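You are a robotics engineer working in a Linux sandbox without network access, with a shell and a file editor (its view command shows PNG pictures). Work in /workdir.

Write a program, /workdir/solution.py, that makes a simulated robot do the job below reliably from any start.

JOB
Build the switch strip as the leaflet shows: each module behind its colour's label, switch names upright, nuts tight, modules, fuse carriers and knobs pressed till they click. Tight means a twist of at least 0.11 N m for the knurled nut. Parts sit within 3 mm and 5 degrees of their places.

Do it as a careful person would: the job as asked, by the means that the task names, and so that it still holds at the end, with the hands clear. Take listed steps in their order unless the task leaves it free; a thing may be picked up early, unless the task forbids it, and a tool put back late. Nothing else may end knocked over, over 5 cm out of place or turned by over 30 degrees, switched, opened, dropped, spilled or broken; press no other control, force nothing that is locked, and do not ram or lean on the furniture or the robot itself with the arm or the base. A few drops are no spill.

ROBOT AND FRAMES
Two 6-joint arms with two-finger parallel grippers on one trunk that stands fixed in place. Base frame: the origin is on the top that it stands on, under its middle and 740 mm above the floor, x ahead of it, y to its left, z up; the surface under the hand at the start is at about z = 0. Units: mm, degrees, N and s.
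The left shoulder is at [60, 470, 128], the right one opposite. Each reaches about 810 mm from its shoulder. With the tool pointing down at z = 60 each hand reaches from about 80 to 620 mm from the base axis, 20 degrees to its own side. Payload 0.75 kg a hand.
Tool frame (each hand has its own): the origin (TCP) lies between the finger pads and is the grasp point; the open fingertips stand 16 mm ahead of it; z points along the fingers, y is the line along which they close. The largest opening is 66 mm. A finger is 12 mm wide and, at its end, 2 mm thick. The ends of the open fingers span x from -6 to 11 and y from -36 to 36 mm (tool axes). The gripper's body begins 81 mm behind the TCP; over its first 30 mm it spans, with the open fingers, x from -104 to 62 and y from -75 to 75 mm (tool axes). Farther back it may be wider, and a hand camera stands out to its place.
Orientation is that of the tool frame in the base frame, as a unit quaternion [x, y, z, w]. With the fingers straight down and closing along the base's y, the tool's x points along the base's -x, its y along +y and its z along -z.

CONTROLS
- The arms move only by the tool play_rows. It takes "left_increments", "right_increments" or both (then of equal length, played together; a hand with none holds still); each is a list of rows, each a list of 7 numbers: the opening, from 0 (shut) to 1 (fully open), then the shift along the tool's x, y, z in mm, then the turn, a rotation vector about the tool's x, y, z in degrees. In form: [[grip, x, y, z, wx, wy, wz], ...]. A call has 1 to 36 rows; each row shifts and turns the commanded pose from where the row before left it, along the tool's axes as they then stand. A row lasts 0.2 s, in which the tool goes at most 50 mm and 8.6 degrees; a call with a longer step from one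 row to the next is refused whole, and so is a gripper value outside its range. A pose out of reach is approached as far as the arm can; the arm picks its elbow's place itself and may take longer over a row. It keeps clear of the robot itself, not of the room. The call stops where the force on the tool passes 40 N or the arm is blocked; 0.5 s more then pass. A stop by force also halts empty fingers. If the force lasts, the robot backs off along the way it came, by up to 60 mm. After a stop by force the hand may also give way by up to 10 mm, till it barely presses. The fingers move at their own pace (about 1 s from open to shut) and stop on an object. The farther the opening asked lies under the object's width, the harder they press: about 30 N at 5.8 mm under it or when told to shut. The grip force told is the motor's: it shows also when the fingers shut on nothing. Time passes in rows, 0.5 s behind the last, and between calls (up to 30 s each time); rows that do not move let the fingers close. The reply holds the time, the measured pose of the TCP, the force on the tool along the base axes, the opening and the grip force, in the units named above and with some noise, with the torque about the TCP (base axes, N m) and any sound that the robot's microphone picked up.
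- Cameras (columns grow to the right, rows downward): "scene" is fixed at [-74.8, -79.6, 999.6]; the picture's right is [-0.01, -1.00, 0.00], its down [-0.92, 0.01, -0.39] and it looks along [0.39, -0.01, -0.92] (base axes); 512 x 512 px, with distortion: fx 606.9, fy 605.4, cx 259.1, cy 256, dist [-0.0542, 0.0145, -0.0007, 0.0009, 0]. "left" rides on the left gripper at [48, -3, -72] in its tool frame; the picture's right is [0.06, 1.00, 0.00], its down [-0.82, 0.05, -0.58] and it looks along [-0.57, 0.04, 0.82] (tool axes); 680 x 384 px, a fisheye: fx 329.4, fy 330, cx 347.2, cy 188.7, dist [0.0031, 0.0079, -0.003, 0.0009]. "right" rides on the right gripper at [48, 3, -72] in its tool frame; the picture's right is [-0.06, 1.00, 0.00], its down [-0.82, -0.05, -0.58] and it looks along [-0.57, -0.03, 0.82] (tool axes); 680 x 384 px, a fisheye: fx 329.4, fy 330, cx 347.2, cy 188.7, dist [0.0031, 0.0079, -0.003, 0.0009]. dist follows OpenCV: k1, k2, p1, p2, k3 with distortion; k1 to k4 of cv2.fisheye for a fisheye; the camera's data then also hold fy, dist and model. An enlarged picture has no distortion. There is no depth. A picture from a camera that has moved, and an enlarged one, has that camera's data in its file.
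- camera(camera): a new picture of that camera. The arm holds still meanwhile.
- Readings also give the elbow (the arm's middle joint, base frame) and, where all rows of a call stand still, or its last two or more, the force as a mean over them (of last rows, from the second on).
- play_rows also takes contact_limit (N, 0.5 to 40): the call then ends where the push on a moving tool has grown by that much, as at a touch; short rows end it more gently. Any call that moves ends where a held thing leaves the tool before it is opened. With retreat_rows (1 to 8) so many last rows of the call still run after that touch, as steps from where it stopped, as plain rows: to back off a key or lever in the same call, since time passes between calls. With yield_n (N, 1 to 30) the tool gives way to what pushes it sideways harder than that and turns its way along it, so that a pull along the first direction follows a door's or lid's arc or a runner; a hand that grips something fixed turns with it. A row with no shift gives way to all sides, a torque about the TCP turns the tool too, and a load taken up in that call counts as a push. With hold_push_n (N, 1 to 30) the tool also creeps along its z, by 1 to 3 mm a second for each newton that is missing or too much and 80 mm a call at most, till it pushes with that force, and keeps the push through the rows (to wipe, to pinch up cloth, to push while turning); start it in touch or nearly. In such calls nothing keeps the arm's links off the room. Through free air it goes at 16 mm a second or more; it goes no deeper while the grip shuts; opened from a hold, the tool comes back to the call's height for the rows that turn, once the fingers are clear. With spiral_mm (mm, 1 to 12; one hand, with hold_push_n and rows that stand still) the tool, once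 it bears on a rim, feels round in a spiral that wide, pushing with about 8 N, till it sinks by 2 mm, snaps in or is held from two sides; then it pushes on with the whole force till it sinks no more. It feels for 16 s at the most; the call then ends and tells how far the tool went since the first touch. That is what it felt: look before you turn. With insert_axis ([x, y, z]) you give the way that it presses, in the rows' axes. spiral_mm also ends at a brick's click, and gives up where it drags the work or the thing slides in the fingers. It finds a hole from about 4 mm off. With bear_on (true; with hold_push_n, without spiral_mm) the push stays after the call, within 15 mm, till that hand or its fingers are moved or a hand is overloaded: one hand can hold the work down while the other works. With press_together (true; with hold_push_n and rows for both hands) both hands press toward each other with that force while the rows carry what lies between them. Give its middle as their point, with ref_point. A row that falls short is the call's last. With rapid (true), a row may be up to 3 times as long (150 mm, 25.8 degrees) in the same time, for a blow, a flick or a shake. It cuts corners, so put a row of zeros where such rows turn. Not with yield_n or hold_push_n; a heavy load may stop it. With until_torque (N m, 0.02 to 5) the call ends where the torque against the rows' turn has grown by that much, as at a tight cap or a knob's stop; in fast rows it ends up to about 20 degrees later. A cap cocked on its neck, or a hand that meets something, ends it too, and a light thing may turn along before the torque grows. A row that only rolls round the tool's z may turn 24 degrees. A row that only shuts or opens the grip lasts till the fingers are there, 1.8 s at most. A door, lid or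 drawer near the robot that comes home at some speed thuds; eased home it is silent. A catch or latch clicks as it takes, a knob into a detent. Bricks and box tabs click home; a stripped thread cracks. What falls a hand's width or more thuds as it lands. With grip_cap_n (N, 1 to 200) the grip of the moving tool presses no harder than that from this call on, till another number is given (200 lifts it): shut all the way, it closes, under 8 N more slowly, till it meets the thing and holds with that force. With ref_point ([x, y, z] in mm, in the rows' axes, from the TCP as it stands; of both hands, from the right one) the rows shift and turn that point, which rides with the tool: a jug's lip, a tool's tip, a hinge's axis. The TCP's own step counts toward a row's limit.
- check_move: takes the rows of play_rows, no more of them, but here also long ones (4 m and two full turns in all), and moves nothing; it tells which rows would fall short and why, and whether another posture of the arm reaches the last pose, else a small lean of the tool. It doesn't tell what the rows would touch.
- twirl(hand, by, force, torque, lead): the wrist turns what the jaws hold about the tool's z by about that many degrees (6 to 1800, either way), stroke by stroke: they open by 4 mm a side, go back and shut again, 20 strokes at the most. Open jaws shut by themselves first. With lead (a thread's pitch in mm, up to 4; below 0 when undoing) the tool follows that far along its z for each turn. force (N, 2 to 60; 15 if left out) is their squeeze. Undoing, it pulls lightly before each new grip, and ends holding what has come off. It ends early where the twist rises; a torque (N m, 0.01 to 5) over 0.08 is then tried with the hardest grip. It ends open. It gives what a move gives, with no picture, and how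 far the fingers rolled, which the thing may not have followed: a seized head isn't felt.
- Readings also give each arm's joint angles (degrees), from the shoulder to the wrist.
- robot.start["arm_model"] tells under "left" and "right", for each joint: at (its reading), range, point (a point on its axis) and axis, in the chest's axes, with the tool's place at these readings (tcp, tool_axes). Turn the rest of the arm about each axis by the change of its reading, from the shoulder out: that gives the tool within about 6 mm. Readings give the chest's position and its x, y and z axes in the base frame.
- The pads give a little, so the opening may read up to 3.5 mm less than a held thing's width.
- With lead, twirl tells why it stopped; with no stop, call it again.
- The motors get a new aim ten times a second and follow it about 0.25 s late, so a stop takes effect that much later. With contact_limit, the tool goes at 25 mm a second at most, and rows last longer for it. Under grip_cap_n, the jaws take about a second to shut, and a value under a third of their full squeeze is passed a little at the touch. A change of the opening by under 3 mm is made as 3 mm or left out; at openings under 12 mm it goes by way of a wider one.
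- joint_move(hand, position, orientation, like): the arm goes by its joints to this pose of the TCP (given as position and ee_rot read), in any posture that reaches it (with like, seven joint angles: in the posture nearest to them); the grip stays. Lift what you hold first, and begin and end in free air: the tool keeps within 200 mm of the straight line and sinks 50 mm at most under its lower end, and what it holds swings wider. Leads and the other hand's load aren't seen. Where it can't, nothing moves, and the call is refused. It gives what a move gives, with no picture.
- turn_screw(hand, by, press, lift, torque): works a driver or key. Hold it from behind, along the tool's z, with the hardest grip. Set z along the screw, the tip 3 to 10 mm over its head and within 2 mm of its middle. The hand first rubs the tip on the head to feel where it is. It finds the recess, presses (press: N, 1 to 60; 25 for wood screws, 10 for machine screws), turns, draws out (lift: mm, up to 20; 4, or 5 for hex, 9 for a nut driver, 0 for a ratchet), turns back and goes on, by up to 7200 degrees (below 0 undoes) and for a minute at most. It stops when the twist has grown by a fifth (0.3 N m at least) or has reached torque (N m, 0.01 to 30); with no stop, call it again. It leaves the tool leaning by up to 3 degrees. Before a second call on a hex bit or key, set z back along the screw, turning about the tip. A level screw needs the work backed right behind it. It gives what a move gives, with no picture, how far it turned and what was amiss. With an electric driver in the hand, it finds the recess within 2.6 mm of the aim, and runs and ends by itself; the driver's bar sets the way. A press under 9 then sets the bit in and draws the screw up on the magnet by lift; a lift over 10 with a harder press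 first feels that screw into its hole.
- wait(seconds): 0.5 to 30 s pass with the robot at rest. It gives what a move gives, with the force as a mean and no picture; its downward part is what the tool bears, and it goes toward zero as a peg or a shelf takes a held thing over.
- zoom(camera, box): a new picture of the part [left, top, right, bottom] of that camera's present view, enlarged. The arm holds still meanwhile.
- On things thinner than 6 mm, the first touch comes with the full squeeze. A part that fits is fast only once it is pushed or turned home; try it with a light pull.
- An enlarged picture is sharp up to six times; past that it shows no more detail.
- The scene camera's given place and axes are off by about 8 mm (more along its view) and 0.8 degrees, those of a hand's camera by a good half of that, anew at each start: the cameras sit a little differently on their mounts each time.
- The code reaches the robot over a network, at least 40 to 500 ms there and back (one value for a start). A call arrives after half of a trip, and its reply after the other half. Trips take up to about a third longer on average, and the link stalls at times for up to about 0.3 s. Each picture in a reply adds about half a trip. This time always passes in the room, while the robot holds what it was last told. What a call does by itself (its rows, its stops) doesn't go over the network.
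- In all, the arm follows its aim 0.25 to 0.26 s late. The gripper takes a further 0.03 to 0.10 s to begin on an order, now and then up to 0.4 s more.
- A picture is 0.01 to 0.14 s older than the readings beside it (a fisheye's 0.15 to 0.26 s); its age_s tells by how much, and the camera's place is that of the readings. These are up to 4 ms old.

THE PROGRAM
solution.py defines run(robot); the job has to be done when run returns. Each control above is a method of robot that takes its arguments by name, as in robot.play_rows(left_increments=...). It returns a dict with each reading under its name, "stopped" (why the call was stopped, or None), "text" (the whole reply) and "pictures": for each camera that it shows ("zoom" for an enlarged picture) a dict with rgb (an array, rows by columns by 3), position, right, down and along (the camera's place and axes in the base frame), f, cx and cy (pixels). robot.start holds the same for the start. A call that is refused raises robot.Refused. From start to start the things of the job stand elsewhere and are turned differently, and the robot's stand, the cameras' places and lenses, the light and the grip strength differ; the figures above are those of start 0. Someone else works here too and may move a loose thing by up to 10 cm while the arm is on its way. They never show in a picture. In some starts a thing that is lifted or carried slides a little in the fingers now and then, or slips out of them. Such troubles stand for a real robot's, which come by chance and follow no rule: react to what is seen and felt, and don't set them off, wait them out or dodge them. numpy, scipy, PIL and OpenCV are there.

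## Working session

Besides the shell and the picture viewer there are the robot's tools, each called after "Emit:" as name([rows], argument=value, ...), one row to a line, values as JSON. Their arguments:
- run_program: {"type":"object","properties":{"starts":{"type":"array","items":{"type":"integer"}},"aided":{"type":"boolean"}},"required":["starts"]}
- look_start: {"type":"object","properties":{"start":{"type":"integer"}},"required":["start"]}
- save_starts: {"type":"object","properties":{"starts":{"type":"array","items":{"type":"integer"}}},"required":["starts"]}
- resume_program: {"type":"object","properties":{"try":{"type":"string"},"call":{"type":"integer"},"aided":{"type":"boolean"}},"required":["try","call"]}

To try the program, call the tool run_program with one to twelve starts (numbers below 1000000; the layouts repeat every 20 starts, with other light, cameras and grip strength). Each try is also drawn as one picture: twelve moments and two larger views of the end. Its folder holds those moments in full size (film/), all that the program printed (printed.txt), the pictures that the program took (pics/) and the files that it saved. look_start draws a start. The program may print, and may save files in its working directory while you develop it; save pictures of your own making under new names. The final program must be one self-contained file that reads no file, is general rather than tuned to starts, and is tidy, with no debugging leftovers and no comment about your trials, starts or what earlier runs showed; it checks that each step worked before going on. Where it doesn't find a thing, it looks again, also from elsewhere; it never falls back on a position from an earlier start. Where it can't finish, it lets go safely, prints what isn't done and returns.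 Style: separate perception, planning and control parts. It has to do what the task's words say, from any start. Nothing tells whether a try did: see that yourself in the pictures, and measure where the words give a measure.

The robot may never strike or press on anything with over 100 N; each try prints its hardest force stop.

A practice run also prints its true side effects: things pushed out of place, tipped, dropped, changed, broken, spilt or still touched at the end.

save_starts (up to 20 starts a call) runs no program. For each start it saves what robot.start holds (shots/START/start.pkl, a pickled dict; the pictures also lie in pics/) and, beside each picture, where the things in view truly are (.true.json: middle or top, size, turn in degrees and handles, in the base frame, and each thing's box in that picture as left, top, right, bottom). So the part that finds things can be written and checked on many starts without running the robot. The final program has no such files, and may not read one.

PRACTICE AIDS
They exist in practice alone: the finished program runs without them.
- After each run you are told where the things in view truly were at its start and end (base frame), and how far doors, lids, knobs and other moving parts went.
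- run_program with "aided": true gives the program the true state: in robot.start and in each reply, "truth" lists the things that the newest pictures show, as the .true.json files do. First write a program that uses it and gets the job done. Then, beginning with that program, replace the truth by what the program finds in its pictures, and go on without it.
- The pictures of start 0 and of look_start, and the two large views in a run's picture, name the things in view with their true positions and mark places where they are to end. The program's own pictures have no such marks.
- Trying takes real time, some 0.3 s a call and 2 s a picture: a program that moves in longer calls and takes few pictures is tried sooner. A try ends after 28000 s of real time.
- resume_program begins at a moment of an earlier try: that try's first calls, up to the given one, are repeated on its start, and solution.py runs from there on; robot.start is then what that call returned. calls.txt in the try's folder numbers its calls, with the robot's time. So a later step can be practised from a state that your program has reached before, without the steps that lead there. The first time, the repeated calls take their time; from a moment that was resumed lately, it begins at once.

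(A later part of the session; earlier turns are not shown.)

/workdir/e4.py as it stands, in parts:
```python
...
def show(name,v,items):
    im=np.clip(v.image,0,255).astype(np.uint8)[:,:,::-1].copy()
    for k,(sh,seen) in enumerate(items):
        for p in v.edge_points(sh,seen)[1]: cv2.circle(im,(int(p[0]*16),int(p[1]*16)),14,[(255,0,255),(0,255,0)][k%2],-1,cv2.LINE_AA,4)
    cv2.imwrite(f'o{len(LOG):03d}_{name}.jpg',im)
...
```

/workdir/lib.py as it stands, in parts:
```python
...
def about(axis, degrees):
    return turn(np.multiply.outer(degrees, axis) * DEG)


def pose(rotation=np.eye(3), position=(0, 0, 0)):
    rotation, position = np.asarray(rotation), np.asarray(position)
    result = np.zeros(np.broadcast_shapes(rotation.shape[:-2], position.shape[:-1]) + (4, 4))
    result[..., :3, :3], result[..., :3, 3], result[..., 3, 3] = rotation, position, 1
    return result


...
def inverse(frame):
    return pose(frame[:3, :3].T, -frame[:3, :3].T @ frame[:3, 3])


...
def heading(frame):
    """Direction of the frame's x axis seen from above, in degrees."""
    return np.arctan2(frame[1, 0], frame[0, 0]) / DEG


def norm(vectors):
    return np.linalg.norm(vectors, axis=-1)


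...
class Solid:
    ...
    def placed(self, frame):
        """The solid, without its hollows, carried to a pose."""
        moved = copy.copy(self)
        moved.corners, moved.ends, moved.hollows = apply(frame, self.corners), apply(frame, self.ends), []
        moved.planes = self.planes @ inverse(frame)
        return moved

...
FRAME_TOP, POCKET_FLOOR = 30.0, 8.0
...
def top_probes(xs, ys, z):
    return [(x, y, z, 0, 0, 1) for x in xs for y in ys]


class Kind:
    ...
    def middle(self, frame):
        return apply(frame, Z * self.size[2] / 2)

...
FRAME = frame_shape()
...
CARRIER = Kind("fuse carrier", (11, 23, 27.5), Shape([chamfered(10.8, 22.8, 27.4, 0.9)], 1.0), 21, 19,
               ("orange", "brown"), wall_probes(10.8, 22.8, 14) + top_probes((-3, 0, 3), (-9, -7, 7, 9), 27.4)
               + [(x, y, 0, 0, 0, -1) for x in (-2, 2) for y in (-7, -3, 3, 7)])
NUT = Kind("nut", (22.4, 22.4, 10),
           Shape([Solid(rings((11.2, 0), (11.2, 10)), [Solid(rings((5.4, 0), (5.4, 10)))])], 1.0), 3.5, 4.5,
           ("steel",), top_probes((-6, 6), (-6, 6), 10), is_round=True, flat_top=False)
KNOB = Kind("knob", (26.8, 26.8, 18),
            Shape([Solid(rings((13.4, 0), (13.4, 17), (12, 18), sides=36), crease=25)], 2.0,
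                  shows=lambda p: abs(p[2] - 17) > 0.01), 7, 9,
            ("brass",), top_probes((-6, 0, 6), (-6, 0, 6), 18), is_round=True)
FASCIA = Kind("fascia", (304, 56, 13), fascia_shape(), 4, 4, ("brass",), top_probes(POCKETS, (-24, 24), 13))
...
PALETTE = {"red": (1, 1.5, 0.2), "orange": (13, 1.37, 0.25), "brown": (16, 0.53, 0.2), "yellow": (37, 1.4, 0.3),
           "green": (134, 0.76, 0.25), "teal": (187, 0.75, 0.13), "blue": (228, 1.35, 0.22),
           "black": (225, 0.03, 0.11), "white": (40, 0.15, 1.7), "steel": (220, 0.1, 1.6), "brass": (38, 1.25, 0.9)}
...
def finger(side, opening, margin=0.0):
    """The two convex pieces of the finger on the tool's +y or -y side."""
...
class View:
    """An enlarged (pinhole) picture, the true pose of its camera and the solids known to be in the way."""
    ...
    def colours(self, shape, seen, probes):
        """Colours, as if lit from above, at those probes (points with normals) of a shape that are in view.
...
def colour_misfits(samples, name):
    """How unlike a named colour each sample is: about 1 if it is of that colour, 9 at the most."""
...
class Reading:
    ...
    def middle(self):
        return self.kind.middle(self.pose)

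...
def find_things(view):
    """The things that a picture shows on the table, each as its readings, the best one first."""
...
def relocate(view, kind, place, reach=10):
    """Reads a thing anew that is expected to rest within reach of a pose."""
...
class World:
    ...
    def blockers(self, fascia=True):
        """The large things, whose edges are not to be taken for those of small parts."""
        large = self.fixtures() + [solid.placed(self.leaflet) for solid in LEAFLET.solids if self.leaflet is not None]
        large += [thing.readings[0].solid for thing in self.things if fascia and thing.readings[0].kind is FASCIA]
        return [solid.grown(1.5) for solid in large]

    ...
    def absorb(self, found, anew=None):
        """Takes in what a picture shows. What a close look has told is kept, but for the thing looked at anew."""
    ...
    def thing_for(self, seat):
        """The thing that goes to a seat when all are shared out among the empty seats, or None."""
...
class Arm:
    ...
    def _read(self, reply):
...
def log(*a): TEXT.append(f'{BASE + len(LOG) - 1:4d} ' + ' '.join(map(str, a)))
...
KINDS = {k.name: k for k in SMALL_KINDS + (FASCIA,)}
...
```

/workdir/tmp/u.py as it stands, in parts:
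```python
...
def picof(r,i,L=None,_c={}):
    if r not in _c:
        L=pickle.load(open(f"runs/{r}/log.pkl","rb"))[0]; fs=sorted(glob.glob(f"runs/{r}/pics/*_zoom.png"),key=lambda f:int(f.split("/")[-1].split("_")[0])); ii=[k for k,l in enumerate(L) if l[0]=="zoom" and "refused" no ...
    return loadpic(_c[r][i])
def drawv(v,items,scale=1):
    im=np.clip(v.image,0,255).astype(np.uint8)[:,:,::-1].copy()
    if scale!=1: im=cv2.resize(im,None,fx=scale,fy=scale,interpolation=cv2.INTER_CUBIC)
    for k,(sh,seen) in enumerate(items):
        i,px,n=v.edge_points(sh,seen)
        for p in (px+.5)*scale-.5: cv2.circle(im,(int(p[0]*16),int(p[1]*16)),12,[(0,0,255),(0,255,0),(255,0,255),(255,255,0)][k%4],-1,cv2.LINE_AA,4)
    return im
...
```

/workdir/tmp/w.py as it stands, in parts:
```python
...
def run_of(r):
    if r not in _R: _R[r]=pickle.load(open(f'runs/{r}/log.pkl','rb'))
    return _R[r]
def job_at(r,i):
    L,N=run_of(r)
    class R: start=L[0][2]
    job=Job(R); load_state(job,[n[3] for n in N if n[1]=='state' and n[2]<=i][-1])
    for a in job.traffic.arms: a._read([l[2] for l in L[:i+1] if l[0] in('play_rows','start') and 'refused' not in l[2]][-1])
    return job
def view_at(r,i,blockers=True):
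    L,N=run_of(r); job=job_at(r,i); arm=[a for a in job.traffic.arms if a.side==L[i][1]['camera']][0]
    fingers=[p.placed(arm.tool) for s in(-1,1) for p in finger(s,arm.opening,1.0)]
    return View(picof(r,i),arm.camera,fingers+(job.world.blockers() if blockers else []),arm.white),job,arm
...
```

```bash
cd /workdir && cat > tmp/a2.py <<'EOF'
import sys; sys.path.insert(0,'/workdir')
from tmp.w import *
ims=[]
for r,i in (('053_start216',448),('053_start222',615),('053_start222',619)):
    v,job,arm=view_at(r,i)
    f=find_things(v)
    print(r,i,[(x[0].kind.name,x[0].middle,round(x[0].support,2),round(x[0].score)) for x in f])
    im=drawv(v,[(x[0].kind.shape,inverse(v.camera)@x[0].pose) for x in f]); im[v.blocked>0]=im[v.blocked>0]//2+60
    ims.append(cv2.resize(im,(500,500)))
    if '222' in r:
        for yaw in range(0,180,30):
            x=relocate(v,CARRIER,pose(about(Z,yaw),(279,-152,0)),5); print('   ',show([x]),x.middle,heading(x.pose))
cv2.imwrite('tmp/a2.png',np.hstack(ims))
L,N=run_of('053_start216')
print([(n[0],n[6]) for n in N if n[1]=='inspect' and 540<n[0]<630])
EOF
python3 tmp/a2.py
```

```text
053_start216 448 [('dimmer', array([134.7, -44.4,  15.7]), 0.83, 120), ('nut', array([208.3, -49.3,   4.9]), 0.66, 79)]
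053_start222 615 [('nut', array([291.7, -51.2,   5. ]), 0.76, 67), ('knob', array([227. , -90.3,   8.9]), 0.88, 58), ('knob', array([ 232.3, -144.1,    8.9]), 0.9, 56)]
    carrier z1 0.17 {'orange': -61, 'brown': -39} [ 284.1 -151.3   13.8] -3.1999486620829947
    carrier z1 0.99 {'orange': 19, 'brown': -38} [ 279.3 -152.    13.8] 29.910606050991188
    carrier z1 0.25 {'orange': -39, 'brown': -71} [ 280.7 -150.5   13.7] 51.95511908319003
    carrier z1 0.11 {'orange': -78, 'brown': -54} [ 273.5 -154.    13.7] 90.03612346433518
    carrier z1 0.26 {'orange': -133, 'brown': -129} [ 275.8 -158.    13.7] 119.31954567204717
    carrier z1 0.15 {'orange': -64, 'brown': -32} [ 284.6 -153.5   13.8] 155.62290093336998
053_start222 619 [('nut', array([291.7, -51.2,   5. ]), 0.78, 72), ('knob', array([227. , -90.2,   8.9]), 0.85, 63), ('knob', array([ 232.2, -144. ,    8.9]), 0.88, 60)]
    carrier z1 0.19 {'orange': -63, 'brown': -38} [ 283.6 -149.9   13.8] -6.823901453092498
    carrier z1 0.99 {'orange': 21, 'brown': -38} [ 279.1 -152.    13.7] 29.869250386784188
    carrier z1 0.22 {'orange': -35, 'brown': -61} [ 281.1 -150.8   13.8] 52.44239950152135
    carrier z1 0.10 {'orange': -67, 'brown': -43} [ 276.1 -153.6   13.7] 85.71135736407055
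    carrier z1 0.28 {'orange': -134, 'brown': -130} [ 275.8 -158.1   13.8] 119.3792684636156
    carrier z1 0.13 {'orange': -71, 'brown': -60} [ 275.6 -154.7   13.7] 156.90576450586386
[(561, array([  61.8, -150.4,    5.4])), (578, array([  32.9, -137.5,    5.7])), (595, array([  45.3, -132.9,   13.7]))]
```

View /workdir/tmp/a2.png

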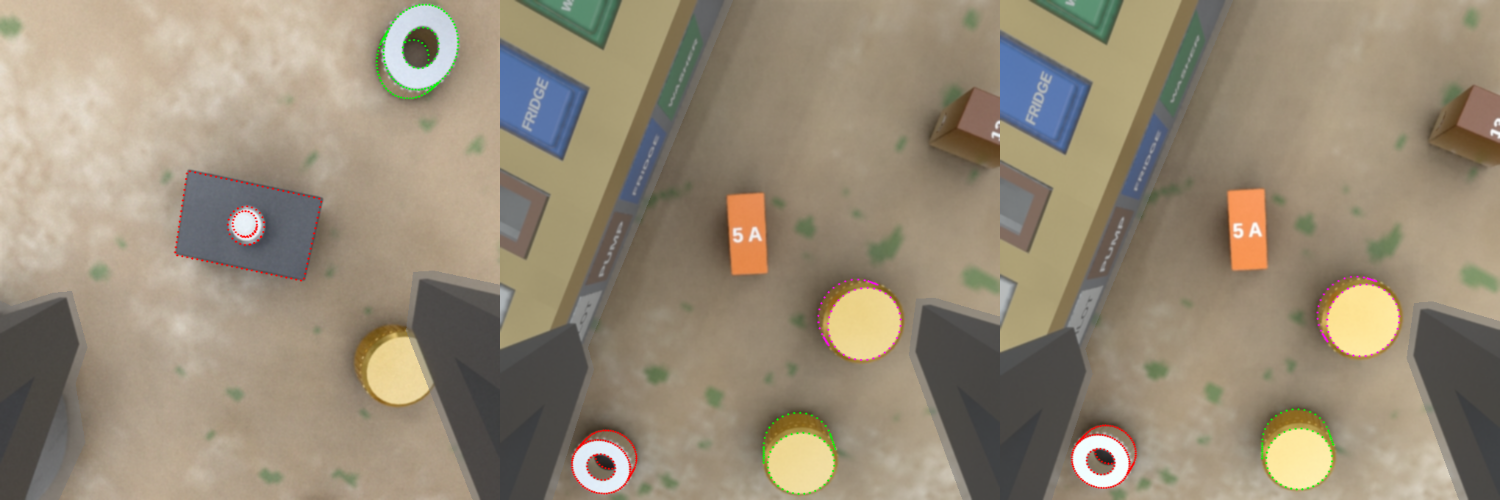

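```bash
cd /workdir && sed -n '/^class ArmModel/,$p' src/d_arm.py; cat > tmp/a3.py <<'EOF'
import sys; sys.path.insert(0,'/workdir')
from tmp.w import *
v,job,arm=view_at('053_start222',615)
x=relocate(v,CARRIER,pose(about(Z,30),(279,-152,0)),5)
s=v.colours(CARRIER.shape,inverse(v.camera)@x.pose,CARRIER.paint)
np.set_printoptions(precision=2); print(s[:3],colour_misfits(s,'orange')[:3],v.white)
# survey positions against the first close look
import os
for r in sorted(os.listdir('runs')):
    if r[:3] not in('051','053'): continue
    L,N=run_of(r); st=[n[3] for n in N if n[1]=='state'][0]
    first=[KINDS[t[0][0]].middle(t[0][1]) for t in st['things']]
    seen=[KINDS[n[7][0][0][0]].middle(n[7][0][0][1]) for n in N if n[1]=='inspect' and n[7]]
    d=[(p,min((q-p for q in seen),key=norm)) for p in first]; d=[(p,e) for p,e in d if norm(e)<15]
    print(r,len(first),'right',np.mean([e for p,e in d if p[1]<-100],0).round(1),'left',np.mean([e for p,e in d if p[1]>0],0).round(1))
EOF
python3 tmp/a3.py
```

```text
class ArmModel:
    """Where an arm and its camera truly are for given motor angles."""

    # Prior spread of the unknowns: zero error of each joint, shift and turn of the arm's foot and of the camera.
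    SPREAD = np.r_[np.array([1.2, 0.5, 0.5, 3, 3, 3]) * DEG, 3, 3, 2, np.array([0.4, 0.4, 0.01]) * DEG,
                   4, 4, 7, np.full(3, 0.35 * DEG)]

    def __init__(self, kinematics, stated_mount):
        self.kinematics = kinematics
        self.stated_mount = stated_mount
        self.errors = np.zeros(len(self.SPREAD))

    @property
    def mount(self):
        """Pose of the camera in the tool frame."""
        return nudge(self.stated_mount, self.errors[12:])

    @property
    def foot(self):
        """Carries poses of the arm as it is read to where they truly are."""
        shoulder = shift(*self.kinematics.shoulder)
        return nudge(shoulder, self.errors[6:12]) @ inverse(shoulder)

    def tool(self, motors):
        return self.foot @ self.kinematics.forward(motors + self.errors[:6])

    def motors(self, tool):
        """Motor angles that put the tool at a pose, or at each of a stack; NaN where none do."""
        return self.kinematics.backward(inverse(self.foot) @ tool) - self.errors[:6]


class Calibration:
    """Least-squares estimate of both arms' errors and the frame's place from sightings of the frame."""

    PLACE_SPREAD = np.r_[100, 100, 0.01, 0.001 * DEG, 0.001 * DEG, 20 * DEG]
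    ARM_NOISE = np.r_[0.2, 0.2, 0.2, np.full(3, 0.06 * DEG)]

    def __init__(self, models):
        self.models = list(models)
        self.level_guess = None
        self.place_error = np.zeros(6)
        self.sightings = []

    @property
    def frame(self):
        return nudge(self.level_guess, self.place_error)

    def add_frame(self, model, motors, match):
        """match: the frame as fitted in a picture taken at these motor angles."""
        if self.level_guess is None:
            seen = model.tool(motors) @ model.mount @ match.seen
            self.level_guess = pose(about(Z, heading(seen)), (*seen[:2, 3], 0))
        carry = self._carry(inverse(match.seen))
        covariance = np.linalg.inv(match.information) + carry @ np.diag(self.ARM_NOISE ** 2) @ carry.T
        self.sightings.append((model, motors, match.seen, np.linalg.inv(covariance)))
        self._solve()

    @staticmethod
    def _carry(frame):
        """Turns a small motion given in the axes of frame into one in the axes that frame is given in."""
        rotation, position = frame[:3, :3], frame[:3, 3]
        return np.block([[rotation, np.cross(position, rotation.T).T], [np.zeros((3, 3)), rotation]])

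    def _solve(self):
        size = len(ArmModel.SPREAD)
        prior = np.diag(np.concatenate([ArmModel.SPREAD] * len(self.models) + [self.PLACE_SPREAD]) ** -2.0)
        for _ in range(3):
            values = np.concatenate([model.errors for model in self.models] + [self.place_error])
            normal, gradient = prior.copy(), -prior @ values
            for model, slopes, error, weight in self._equations():
                jacobian = np.zeros((6, len(values)))
                first = self.models.index(model) * size
                jacobian[:, first:first + size] = slopes
                jacobian[:, -6:] = -np.eye(6)
                weight = weight / max(1.0, np.sqrt(error @ weight @ error) / 5)
                normal += jacobian.T @ weight @ jacobian
                gradient += jacobian.T @ weight @ error
            values += np.linalg.solve(normal, gradient)
            for k, model in enumerate(self.models):
                model.errors = values[k * size:(k + 1) * size]
            self.place_error = values[-6:]

    def _equations(self):
        for model, motors, seen, weight in self.sightings:
            tool, points, axes = model.kinematics.chain(motors + model.errors[:6])
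            back = inverse(tool @ model.mount @ seen)
            slopes = np.c_[self._carry(back) @ np.c_[np.cross(points, axes), axes].T,
                           self._carry(back @ shift(*model.kinematics.shoulder)), self._carry(inverse(seen))]
            yield model, slopes, offset(model.foot @ inverse(back), self.frame), weight


[[3.6  1.1  0.35 0.  ]
 [3.58 1.08 0.33 0.  ]
 [3.56 1.05 0.27 0.  ]] [5.15 5.09 5.16] [0.22 0.25 0.26]
051_start110 19 right [0.9 0.4 0.2] left [-0.  -0.2  0.7]
051_start111 17 right [ 2.1 -3.4  0.4] left [-0.2 -0.9  0.7]
051_start113 19 right [ 3.  -2.8  0.2] left [-0.8 -0.3  0.3]
051_start114 16 right [ 6.7 -4.1  1. ] left [-0.4 -0.1  0.5]
051_start115 17 right [ 1.3 -3.7  0.4] left [ 0.  -0.2  0.4]
051_start118 18 right [ 1.6 -4.   0.6] left [0.1 0.1 0.5]
051_start128 16 right [ 3.  -3.1  0.1] left [-0.  -0.   0.4]
051_start132 19 right [-0.  -0.6  0.8] left [-0.1 -0.2  0.3]
053_start212 16 right [ 1.4 -1.   0.2] left [-0.1 -0.   0.4]
053_start213 18 right [ 4.7 -2.9  0.2] left [ 0.7 -0.2  0.5]
053_start214 15 right [ 7.4 -6.   0.9] left [-0.4  0.2  0.6]
053_start215 17 right [ 1.1 -4.8  0.3] left [ 0.  -0.1  0.4]
053_start216 16 right [ 5.5 -3.5  0.2] left [-0.3 -0.3  0.5]
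053_start217 18 right [ 0.2 -0.4  0.5] left [-0.1 -0.1  0.3]
053_start218 17 right [ 2.2 -3.3  0.4] left [-0.5 -0.6  0.3]
053_start219 19 right [-2.2  3.   0.3] left [-0.4 -0.4  0.3]
053_start220 17 right [1.4 0.7 0.2] left [-1.1 -0.8  0.5]
053_start221 18 right [ 2.1 -5.2  0.5] left [-1.3 -0.3  0.4]
053_start222 17 right [-2.4  6.4  0.1] left [-0.3  0.   0.4]
053_start223 16 right [ 1.9 -3.4  0.3] left [ 0.1 -0.1  0.7]
```

```bash
cd /workdir && cat > tmp/a4.py <<'EOF'
import sys,os; sys.path.insert(0,'/workdir')
from tmp.w import *
from multiprocessing import Pool
def one(r):
    L,N=run_of(r); out=[]
    st=[n for n in N if n[1]=='state'][0]; job=job_at(r,st[2]); ref={}
    for i in range(st[2]):
        if L[i][0]=='zoom' and 'refused' not in L[i][2]:
            arm=[a for a in job.traffic.arms if a.side==L[i][1]['camera']][0]
            if len(ref.get(arm.side,[]))>=6: continue
            arm._read([l[2] for l in L[:i] if l[0] in('play_rows','start') and 'refused' not in l[2]][-1])
            v=View(picof(r,i),arm.camera,[p.placed(arm.tool) for s in(-1,1) for p in finger(s,arm.opening,1.0)])
            probes=np.array(top_probes(np.arange(-140,141,10),(-24.5,24.5),FRAME_TOP))
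            g=np.median(v.colours(FRAME,inverse(v.camera)@job.world.strip,probes)[:,:3]*v.white,0)
            ref.setdefault(arm.side,[]).append((g[1],v.white[1]))
    for n in N:
        if n[1]=='inspect' and n[7]:
            name,place,support,scores=n[7][0][0]; k=KINDS[name]
            v,_,arm=view_at(r,n[0]); v.camera=n[3]
            seen=inverse(v.camera)@place
            for colour,pr in ((max(scores,key=scores.get),k.paint),('casing',k.casing)):
                pr=pr[(pr[:,3:]@place[2,:3])>0.9]
                s=v.colours(k.shape,seen,pr)
                if len(s)>1: out.append((r,n[0],arm.side,name,colour,np.median(s[:,:3]*v.white/v.tint,0),v.white[1],s[:,3].mean(),scores))
    return r,ref,out
if __name__=='__main__':
    rs=[r for r in sorted(os.listdir('runs')) if r[:3] in('045','047','051','053')]
    with Pool(4) as p: res=p.map(one,rs,1)
    pickle.dump(res,open('tmp/a4.pkl','wb'))
EOF
nproc; time python3 tmp/a4.py; cat > tmp/a5.py <<'EOF'
import pickle,numpy as np
np.set_printoptions(precision=2,suppress=True,linewidth=200)
res=pickle.load(open('tmp/a4.pkl','rb'))
for r,ref,out in res[-8:]:
    print(r,*[(s[0],np.array(ref[s])[:,0],(np.array(ref[s])[:,0]/np.array(ref[s])[:,1])) for s in ref])
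for name,colour,ch in (('knob','brass',1),('nut','steel',1),('fuse carrier','orange',1),('fuse carrier','brown',0),('switch','blue',2),('switch','green',1),('switch','red',0),('dimmer','teal',1),('dimmer','black',1),('fuse holder','casing',1)):
    rows=[]
    for r,ref,out in res:
        for o in out:
            if o[3]==name and o[4]==colour:
                R=np.array(ref[o[2]]); allR=np.vstack([ref[s] for s in ref])
                v=o[5][ch]; rows.append((v,v/o[6],v/np.median(R[:,0]),v/o[6]/np.median(allR[:,0]/allR[:,1]),v/np.sqrt(o[6]*np.median(allR[:,0]/allR[:,1])*np.median(R[:,0]))))
    l=np.log(rows); print(name,colour,len(rows),'sd raw/table/frame/table*ratio/mix',l.std(0),'max',np.abs(l-np.median(l,0)).max(0),'med',np.exp(np.median(l,0)))
EOF
python3 tmp/a5.py
```

```text
2
053_start216 ('r', array([0.45, 0.38, 0.38, 0.42, 0.36, 0.45]), array([0.86, 0.88, 0.88, 0.94, 0.88, 0.97])) ('l', array([0.35, 0.35, 0.37, 0.32, 0.37, 0.36]), array([0.87, 0.96, 1.  , 0.97, 0.92, 1.01]))
053_start217 ('r', array([0.42, 0.34, 0.31, 0.35, 0.35, 0.36]), array([0.91, 0.85, 0.92, 0.94, 0.98, 0.91])) ('l', array([0.35, 0.31, 0.36, 0.28, 0.33, 0.33]), array([0.86, 0.91, 0.96, 0.93, 0.9 , 0.98]))
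053_start218 ('r', array([0.42, 0.44, 0.4 , 0.37, 0.45, 0.37]), array([0.8 , 0.87, 0.88, 0.92, 0.93, 0.94])) ('l', array([0.29, 0.35, 0.31, 0.34, 0.29, 0.31]), array([0.89, 0.94, 0.91, 1.03, 0.94, 0.95]))
053_start219 ('r', array([0.38, 0.4 , 0.38, 0.32, 0.36, 0.39]), array([0.89, 0.92, 1.  , 1.04, 0.97, 0.97])) ('l', array([0.42, 0.5 , 0.42, 0.35, 0.46, 0.41]), array([0.94, 0.97, 0.96, 0.96, 0.93, 0.96]))
053_start220 ('r', array([0.44, 0.48, 0.42, 0.35, 0.47, 0.42]), array([0.81, 0.86, 0.88, 0.98, 0.96, 0.96])) ('l', array([0.3 , 0.37, 0.31, 0.31, 0.24, 0.3 ]), array([0.91, 0.94, 1.04, 1.01, 0.88, 0.98]))
053_start221 ('r', array([0.37, 0.37, 0.39, 0.45, 0.39, 0.41]), array([0.81, 0.89, 0.92, 0.94, 0.91, 0.96])) ('l', array([0.26, 0.31, 0.37, 0.26, 0.27, 0.26]), array([0.86, 0.97, 0.99, 1.03, 0.88, 0.93]))
053_start222 ('r', array([0.33, 0.27, 0.33, 0.36, 0.31, 0.39]), array([0.88, 0.92, 0.95, 0.96, 0.94, 0.92])) ('l', array([0.32, 0.29, 0.26, 0.32, 0.31, 0.32]), array([0.87, 0.95, 0.99, 1.01, 0.87, 0.95]))
053_start223 ('r', array([0.39, 0.35, 0.41, 0.51, 0.44, 0.43]), array([0.86, 0.86, 0.91, 0.93, 0.9 , 0.91])) ('l', array([0.37, 0.36, 0.35, 0.33, 0.26, 0.39]), array([0.86, 0.96, 0.98, 1.02, 0.9 , 0.95]))
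knob brass 92 sd raw/table/frame/table*ratio/mix [0.17 0.15 0.16 0.16 0.13] max [0.51 0.5  0.39 0.54 0.48] med [0.75 1.88 2.09 2.01 2.  ]
nut steel 79 sd raw/table/frame/table*ratio/mix [0.1  0.18 0.14 0.18 0.14] max [0.33 0.49 0.47 0.5  0.37] med [0.93 2.41 2.53 2.59 2.54]
fuse carrier orange 63 sd raw/table/frame/table*ratio/mix [0.22 0.12 0.2  0.12 0.15] max [0.6  0.24 0.51 0.29 0.41] med [0.31 0.82 0.84 0.89 0.85]
fuse carrier brown 54 sd raw/table/frame/table*ratio/mix [0.3  0.15 0.26 0.15 0.2 ] max [0.93 0.62 1.01 0.64 0.82] med [0.32 0.85 0.89 0.92 0.9 ]
switch blue 70 sd raw/table/frame/table*ratio/mix [0.17 0.13 0.17 0.14 0.14] max [0.55 0.36 0.52 0.36 0.43] med [0.84 1.87 2.29 2.02 2.14]
switch green 63 sd raw/table/frame/table*ratio/mix [0.32 0.2  0.28 0.21 0.24] max [0.81 0.59 0.93 0.6  0.78] med [0.45 1.14 1.29 1.21 1.28]
switch red 45 sd raw/table/frame/table*ratio/mix [0.16 0.11 0.16 0.11 0.12] max [0.39 0.27 0.43 0.24 0.32] med [0.85 2.18 2.28 2.34 2.3 ]
dimmer teal 78 sd raw/table/frame/table*ratio/mix [0.22 0.09 0.17 0.1  0.12] max [0.63 0.25 0.36 0.25 0.27] med [0.4  0.99 1.17 1.06 1.11]
dimmer black 61 sd raw/table/frame/table*ratio/mix [0.37 0.29 0.34 0.29 0.31] max [0.86 0.62 0.88 0.6  0.72] med [0.1  0.25 0.29 0.27 0.27]
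fuse holder casing 92 sd raw/table/frame/table*ratio/mix [0.13 0.16 0.15 0.16 0.12] max [0.46 0.48 0.44 0.49 0.32] med [0.95 2.39 2.46 2.58 2.55]
real	0m34.973s
user	1m3.136s
sys	0m4.208s
```

```bash
cd /workdir && cat > tmp/a4.py <<'EOF'
import sys,os; sys.path.insert(0,'/workdir')
from tmp.w import *
from multiprocessing import Pool
def one(r):
    L,N=run_of(r); out=[]
    for n in N:
        if n[1]=='inspect' and n[7]:
            name,place,support,scores=n[7][0][0]; k=KINDS[name]
            v,_,arm=view_at(r,n[0]); v.camera=n[3]
            seen=inverse(v.camera)@place
            up=(k.paint[:,3:]@place[2,:3])>0.9
            out.append((r,n[0],name,max(scores,key=scores.get),v.colours(k.shape,seen,k.paint[up]),v.colours(k.shape,seen,k.paint[~up]),scores,support))
    return out
if __name__=='__main__':
    rs=[r for r in sorted(os.listdir('runs')) if r[:3] in('045','047','051','053')]
    with Pool(2) as p: res=sum(p.map(one,rs,1),[])
    pickle.dump(res,open('tmp/a4.pkl','wb'))
EOF
python3 tmp/a4.py; cat > tmp/a5.py <<'EOF'
import sys; sys.path.insert(0,'/workdir')
from tmp.w import *
np.set_printoptions(precision=2,suppress=True,linewidth=200)
res=pickle.load(open('tmp/a4.pkl','rb'))
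for key in sorted({o[2:4] for o in res}):
    os_=[o for o in res if o[2:4]==key]; t=''
    for w in(4,5):
        s=np.array([np.median(o[w],0) for o in os_ if len(o[w])])
        if len(s): t+=f' | {len(s)} chroma {np.percentile(np.ptp(s[:,:3],axis=1),(3,50,97))} grey {np.percentile(s[:,:3].min(1),(3,50,97))}'
    m=[sorted(o[6].values())[-1]-sorted([-99,*o[6].values()])[-2] for o in os_]
    print(key[0][-7:],key[1],PALETTE[key[1]][1:],t,'score',np.percentile([max(o[6].values()) for o in os_],(0,10,50)).round(),'margin',np.percentile(m,(0,10,50)).round())
EOF
python3 tmp/a5.py
```

```text
dimmer black (0.03, 0.11)  | 61 chroma [0.02 0.05 0.07] grey [0.14 0.24 0.39] score [ 83.  95. 115.] margin [ 93. 108. 118.]
dimmer teal (0.75, 0.13)  | 78 chroma [0.77 0.86 1.02] grey [0.13 0.23 0.39] score [ 83. 112. 127.] margin [ 95. 107. 119.]
carrier brown (0.53, 0.2)  | 54 chroma [0.49 0.6  0.7 ] grey [0.06 0.27 0.5 ] | 17 chroma [0.44 0.5  0.62] grey [0.   0.01 0.02] score [27. 71. 78.] margin [24. 40. 60.]
carrier orange (1.37, 0.25)  | 63 chroma [1.39 2.11 2.68] grey [0.1  0.33 0.54] | 26 chroma [1.32 2.05 2.45] grey [0.   0.01 0.03] score [52. 63. 75.] margin [ 62.  82. 100.]
 holder brown (0.53, 0.2)  | 88 chroma [0.36 0.47 0.62] grey [0.13 0.3  0.54] score [102. 120. 133.] margin [17. 25. 36.]
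 holder orange (1.37, 0.25)  | 72 chroma [1.14 1.73 2.24] grey [0.12 0.34 0.56] score [ 70. 129. 141.] margin [16. 34. 48.]
knob brass (1.25, 0.9)  | 92 chroma [0.68 1.47 2.36] grey [0.63 1.02 1.39] score [25. 64. 78.] margin [124. 163. 177.]
nut steel (0.1, 1.6)  | 79 chroma [0.04 0.18 0.44] grey [1.87 2.34 3.6 ] score [29. 39. 67.] margin [128. 138. 166.]
ot lamp white (0.15, 1.7)  | 84 chroma [0.02 0.08 0.35] grey [1.66 2.3  3.29] score [ 80.  93. 125.] margin [179. 192. 224.]
switch blue (1.35, 0.22)  | 70 chroma [1.07 1.61 1.98] grey [0.14 0.33 0.51] score [ 96. 127. 153.] margin [53. 57. 62.]
switch green (0.76, 0.25)  | 63 chroma [0.57 0.78 0.91] grey [0.1  0.31 0.61] score [ 92. 125. 145.] margin [54. 58. 62.]
switch red (1.5, 0.2)  | 45 chroma [1.38 1.87 2.25] grey [0.19 0.35 0.6 ] score [118. 127. 149.] margin [37. 40. 57.]
switch yellow (1.4, 0.3)  | 67 chroma [1.16 1.83 2.77] grey [0.06 0.4  0.69] score [ 81. 111. 132.] margin [34. 41. 53.]
```

```bash
cd /workdir && ls shots | head -30 | tr '\n' ' '; ls shots/0/pics; python3 -c "
import json;d=json.load(open('shots/0/pics/000_scene.true.json'));print(str(d)[:500])"
cat > tmp/a6.py <<'EOF'
"""survey benchmark on logged runs; argv: variant"""
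import sys,os; sys.path.insert(0,'/workdir')
from tmp.w import *
from multiprocessing import Pool
V=sys.argv[1]
if V=='new':
    PALETTE.update(orange=(13,1.7,0.28),steel=(220,0.12,2.0),brass=(38,1.35,0.95))
def truth(n):
    out={}
    for f in glob.glob(f'shots/{n%20}/pics/*.true.json'):
        d=json.load(open(f)); d=d if isinstance(d,list) else d.get('things',d)
        for t in d:
            if not any(w in t['name'] for w in('leaflet','frame','fascia')): out[(t['name'],round(t['centre'][0]),round(t['centre'][1]))]=np.array(t['centre'])
    return out
def one(r):
    L,N=run_of(r); st=[n for n in N if n[1]=='state'][0]; job=job_at(r,st[2]); w=job.world
    w.things=[t for t in w.things if t.readings[0].kind is FASCIA]
    for arm in job.traffic.arms:
        for i in [i for i in range(st[2]+1) if L[i][0]=='zoom' and L[i][1]['camera']==arm.side][-4:]:
            arm._read([l[2] for l in L[:i] if l[0] in('play_rows','start') and 'refused' not in l[2]][-1])
            v=View(picof(r,i),arm.camera,[p.placed(arm.tool) for s in(-1,1) for p in finger(s,arm.opening,1.0)]+w.blockers(),arm.white)
            w.absorb(find_things(v))
    T=truth(int(r.split('start')[1])); things=[t for t in w.things if t.readings[0].kind is not FASCIA]
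    miss=[k[0] for k,p in T.items() if min(norm(t.middle[:2]-p[:2]) for t in things)>22]
    ph=[(t.readings[0].kind.name,round(t.readings[0].score)) for t in things if min(norm(t.middle[:2]-p[:2]) for p in T.values())>22]
    wrong=[]
    for s in w.seats:
        t=w.thing_for(s)
        if t and s.kind is not FASCIA:
            k=min(T,key=lambda k:norm(T[k][:2]-t.middle[:2]))
            if norm(T[k][:2]-t.middle[:2])>22 or s.kind.name not in k[0] or (s.colour not in k[0] and s.kind not in(NUT,KNOB)): wrong.append(str(s))
    return r,len(T),miss,ph,wrong
if __name__=='__main__':
    rs=[r for r in sorted(os.listdir('runs')) if r[:3] in('045','047','051','053')]
    with Pool(2) as p: res=p.map(one,rs,1)
    import collections
    print(V,'true',sum(x[1] for x in res),'missed',[(x[0][-3:],m) for x in res for m in x[2]],'\nphantoms',collections.Counter(p[0] for x in res for p in x[3]),'\nwrong',[(x[0][-3:],m) for x in res for m in x[4]])
EOF
export OMP_NUM_THREADS=1; time python3 tmp/a6.py old; time python3 tmp/a6.py new
```

```text
0 1 10 11 12 13 14 15 16 17 18 19 2 3 4 5 6 7 8 9 000_left.json
000_left.png
000_left.true.json
000_right.json
000_right.png
000_right.true.json
000_scene.json
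000_scene.png
000_scene.true.json
{'time_s': 0.0, 'things': [{'name': 'brass fascia', 'centre': [446.0, -132.0, 7.0], 'size': [304.0, 56.0, 13.0], 'yaw': -89.0, 'tilt': 0, 'foot_top_z': [0.0, 13.0], 'box': [199, 202, 368, 235]}, {'name': 'red switch module', 'centre': [432.0, -339.0, 20.0], 'size': [24.0, 40.0, 41.0], 'yaw': -100.0, 'tilt': 0, 'foot_top_z': [0.0, 41.0]}, {'name': 'yellow switch module', 'centre': [363.0, 101.0, 20.0], 'size': [24.0, 40.0, 41.0], 'yaw': -115.0, 'tilt': 0, 'foot_top_z': [0.0, 41.0], 'box': [139, 2
Still running in the background as job /tmp/bash_jobs.1000/ee5f0eba8bcf (pid 6542).
```

```bash
cd /workdir && cat tmp/j_drop.py; cat build.sh; for r in 053_start220 053_start214 053_start216 053_start219; do grep -B2 -A8 "== brass fascia" runs/$r/text.txt | cut -c1-130 | grep -E "checkpoint|==|shut|held"; done
```

```text
def run(robot):
    job = Job(robot); restore(job); w = job.world
    rng = np.random.default_rng(1 + BASE + int(RESUME[0].split('start')[1]))
    seats = [s for s in w.seats if not s.fast and s.kind is not FASCIA]
    on_table = [t for t in w.things if t.readings[0].kind is FASCIA]
    if on_table: seats = [s for s in seats if s.kind in (SWITCH, LAMP, HOLDER, DIMMER)]
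    alongs = rng.permutation(np.linspace(-125, 125, len(seats) if not on_table else (len(seats) + 1) // 2))
    for k, seat in enumerate(seats):
        try:
            while True:
                thing = job.find(seat); move = plan_move(job.traffic.arms, Terrain(w, thing), seat.kind, thing.readings[0].pose, w.strip @ shift(z=90)); arm = move.arm
                job.fitter.take(move, thing, seat.colour)
                if arm.side == 'right': break
                job.fitter.put_down(arm, move.target)
            base = on_table[0].readings[0].pose if on_table and k % 2 else w.strip
            aim = apply(base, (alongs[k // 2 if on_table else k], rng.uniform(-1, 1) * (36 if on_table else 18), 0))
            rot = arm.tool[:3, :3]
            tool = pose(rot, (aim[0], aim[1], 100 + rng.uniform(0, 20)))
            tools = [pose(about(Z, a) @ r, tool[:3, 3]) for r in (rot, DOWN) for a in rng.permutation(np.arange(0, 360, 20))]
            tool = next(t for t in tools if np.isfinite(strain(arm.model.motors(t))) and Terrain(w).headroom(t[None], arm.load)[0] > 8)
            job.traffic.travel(arm, arm.posture(tool))
            reading = arm.load.reading
            arm.line(shift(z=8 - Terrain(w).headroom(arm.tool[None], arm.load)[0]) @ arm.tool)
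            arm.set_grip(66); arm.load = None
            job.fitter.rise(arm)
            name = {'switch': 'switch', 'pilot lamp': 'lamp', 'fuse holder': 'holder', 'dimmer': 'dimmer module', 'fuse carrier': 'carrier', 'nut': 'nut', 'knob': 'knob'}[seat.kind.name]
            spot = aim * (1, 1, 0) + np.r_[rng.uniform(-40, 40, 2), 0]
            a = job.traffic.look(spot, 270); checkpoint(job); a.view_of(spot, 135)
            ts = [t for t in LOG[-1][2]['truth'] if name in t['name'] and (seat.kind in (NUT, KNOB) or seat.colour in t['name'])]
            t = min(ts, key=lambda t: norm(np.array(t['centre']) - aim)); c = np.array(t['centre'])
            note('drop', seat.kind.name, seat.colour, spot, t); print(seat, t['centre'], t['tilt'])
            for lean in ((18, 0), (-12, 0), (10, 28)):
                a = job.traffic.look(c, 175, [a], lean=lean); a.view_of(c, 50); note('close', seat.kind.name)
            w.expect(reading, shift(*c) @ shift(z=-seat.kind.size[2] / 2)); w.things[-1].readings[0].scores = {'none': 100}; w.things[-1].checked = True
            seat.colour = 'gone'
        except Exception as e:
            print(seat, repr(e)); job.recover()
#!/bin/bash
# build.sh [job file] : dev build
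cat src/a_*.py src/b_*.py src/c_*.py src/d_*.py $(ls src/e_*.py 2>/dev/null) src/f_*.py ${@:-src/g_job.py} src/dev.py > solution.py
cp solution.py lib.py
python3 -m py_compile solution.py
 522 checkpoint
 524 == brass fascia at +0 mm fit 0.0 r [ 442.3 -138.1    7. ] [ 347.4 -104.8   30. ] pitch 0 F [-11.8  -5.8  -5. ] op 65.9  
 531 shut r [-0.9 -0.1  0.5 -0.1 -0.4  0.1] F [-0.6  0.3  1.5] op 55.7  
 534 held 0.81 [ 0.6  0.   0.4  0.1 -0.2 -0. ]
 547 checkpoint
 456 checkpoint
 459 == brass fascia at +0 mm stage 3.8 l [394.2  91.1   6.9] [405. -45.   0.] pitch 22 F [-9.7  7.1 -3.8] op 66.0  
 465 shut l [-0.   0.4  0.3 -0.2 -0.2  0.2] F [-4.6  3.1  2.7] op 55.6  
 468 held 0.78 [ 0.1  0.1  0.2  1.2 -0.5  0.3]
 476 == brass fascia at +0 mm fit 0.3 r [406.3 -45.4   6.5] [ 297.4 -102.    30. ] pitch 0 F [ 0.2  0.6 -4.3] op 65.8  
 485 shut r [-1.2 -1.7  0.2  0.2  0.  -0. ] F [ 5.6  8.  -0.9] op 55.6  
 489 held 0.83 [-0.2  0.   0.2 -0.1 -0.  -0. ]
 503 checkpoint
 533 checkpoint
 536 == brass fascia at +0 mm fit 2.5 r [404.8 -17.5   7.1] [301.  -51.5  30. ] pitch 0 F [5.6 0.2 3.5] op 65.8  
 544 shut r [-0.8  0.1  0.3 -0.  -0.   0. ] F [ 7.1  9.  -0.2] op 55.7  
 548 held 0.84 [-1.4 -0.1 -5.5  0.   0.  -0.3]
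 559 checkpoint
 574 checkpoint
 576 == brass fascia at +0 mm fit 0.0 r [ 455.6 -166.9    7.1] [355.9 -99.5  30. ] pitch 0 F [-12.   -5.4  -4. ] op 66.0  
 583 shut r [ 0.7  0.9 -1.  -0.3 -0.2  0.2] F [3.3 1.6 4.8] op 55.7  
 586 held 0.84 [ 0.4 -0.1 -1.1 -0.2  0.3  0.1]
 596 checkpoint
```

```bash
cat /tmp/bash_jobs.1000/ee5f0eba8bcf/stdout | tail -n +11 | cut -c1-900; cat /tmp/bash_jobs.1000/ee5f0eba8bcf/stderr; ps aux | grep a6.py | head -5
```

```text
old true 510 missed [('222', 'orange fuse carrier')] 
phantoms Counter({'fuse carrier': 21, 'nut': 11, 'switch': 4, 'pilot lamp': 3, 'dimmer': 1, 'knob': 1, 'fuse holder': 1}) 
wrong [('102', 'steel nut at -130 mm'), ('104', 'steel nut at -130 mm'), ('108', 'brown fuse carrier at +28 mm'), ('116', 'brown fuse carrier at +28 mm'), ('117', 'brass knob at -130 mm'), ('111', 'orange fuse holder at -28 mm'), ('115', 'steel nut at -130 mm'), ('118', 'steel nut at -130 mm'), ('215', 'steel nut at -130 mm'), ('218', 'white pilot lamp at +0 mm'), ('222', 'white pilot lamp at +0 mm'), ('222', 'brown fuse holder at +28 mm')]

real	10m49.695s
user	19m10.596s
sys	0m7.736s
agent     6815  0.0  0.0   4320  2640 ?        S    03:14   0:00 grep a6.py
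```

```bash
cat /tmp/bash_jobs.1000/ee5f0eba8bcf/stdout | tail -n 3 | cut -c1-900
```

```text
new true 510 missed [('222', 'orange fuse carrier')] 
phantoms Counter({'fuse carrier': 21, 'nut': 11, 'switch': 4, 'pilot lamp': 3, 'dimmer': 1, 'knob': 1, 'fuse holder': 1}) 
wrong [('102', 'steel nut at -130 mm'), ('102', 'steel nut at +130 mm'), ('104', 'steel nut at -130 mm'), ('108', 'brown fuse carrier at +28 mm'), ('116', 'brown fuse carrier at +28 mm'), ('117', 'brass knob at -130 mm'), ('111', 'orange fuse holder at -28 mm'), ('115', 'steel nut at -130 mm'), ('118', 'steel nut at +130 mm'), ('215', 'steel nut at -130 mm'), ('218', 'white pilot lamp at +0 mm'), ('222', 'white pilot lamp at +0 mm'), ('222', 'brown fuse holder at +28 mm')]
```

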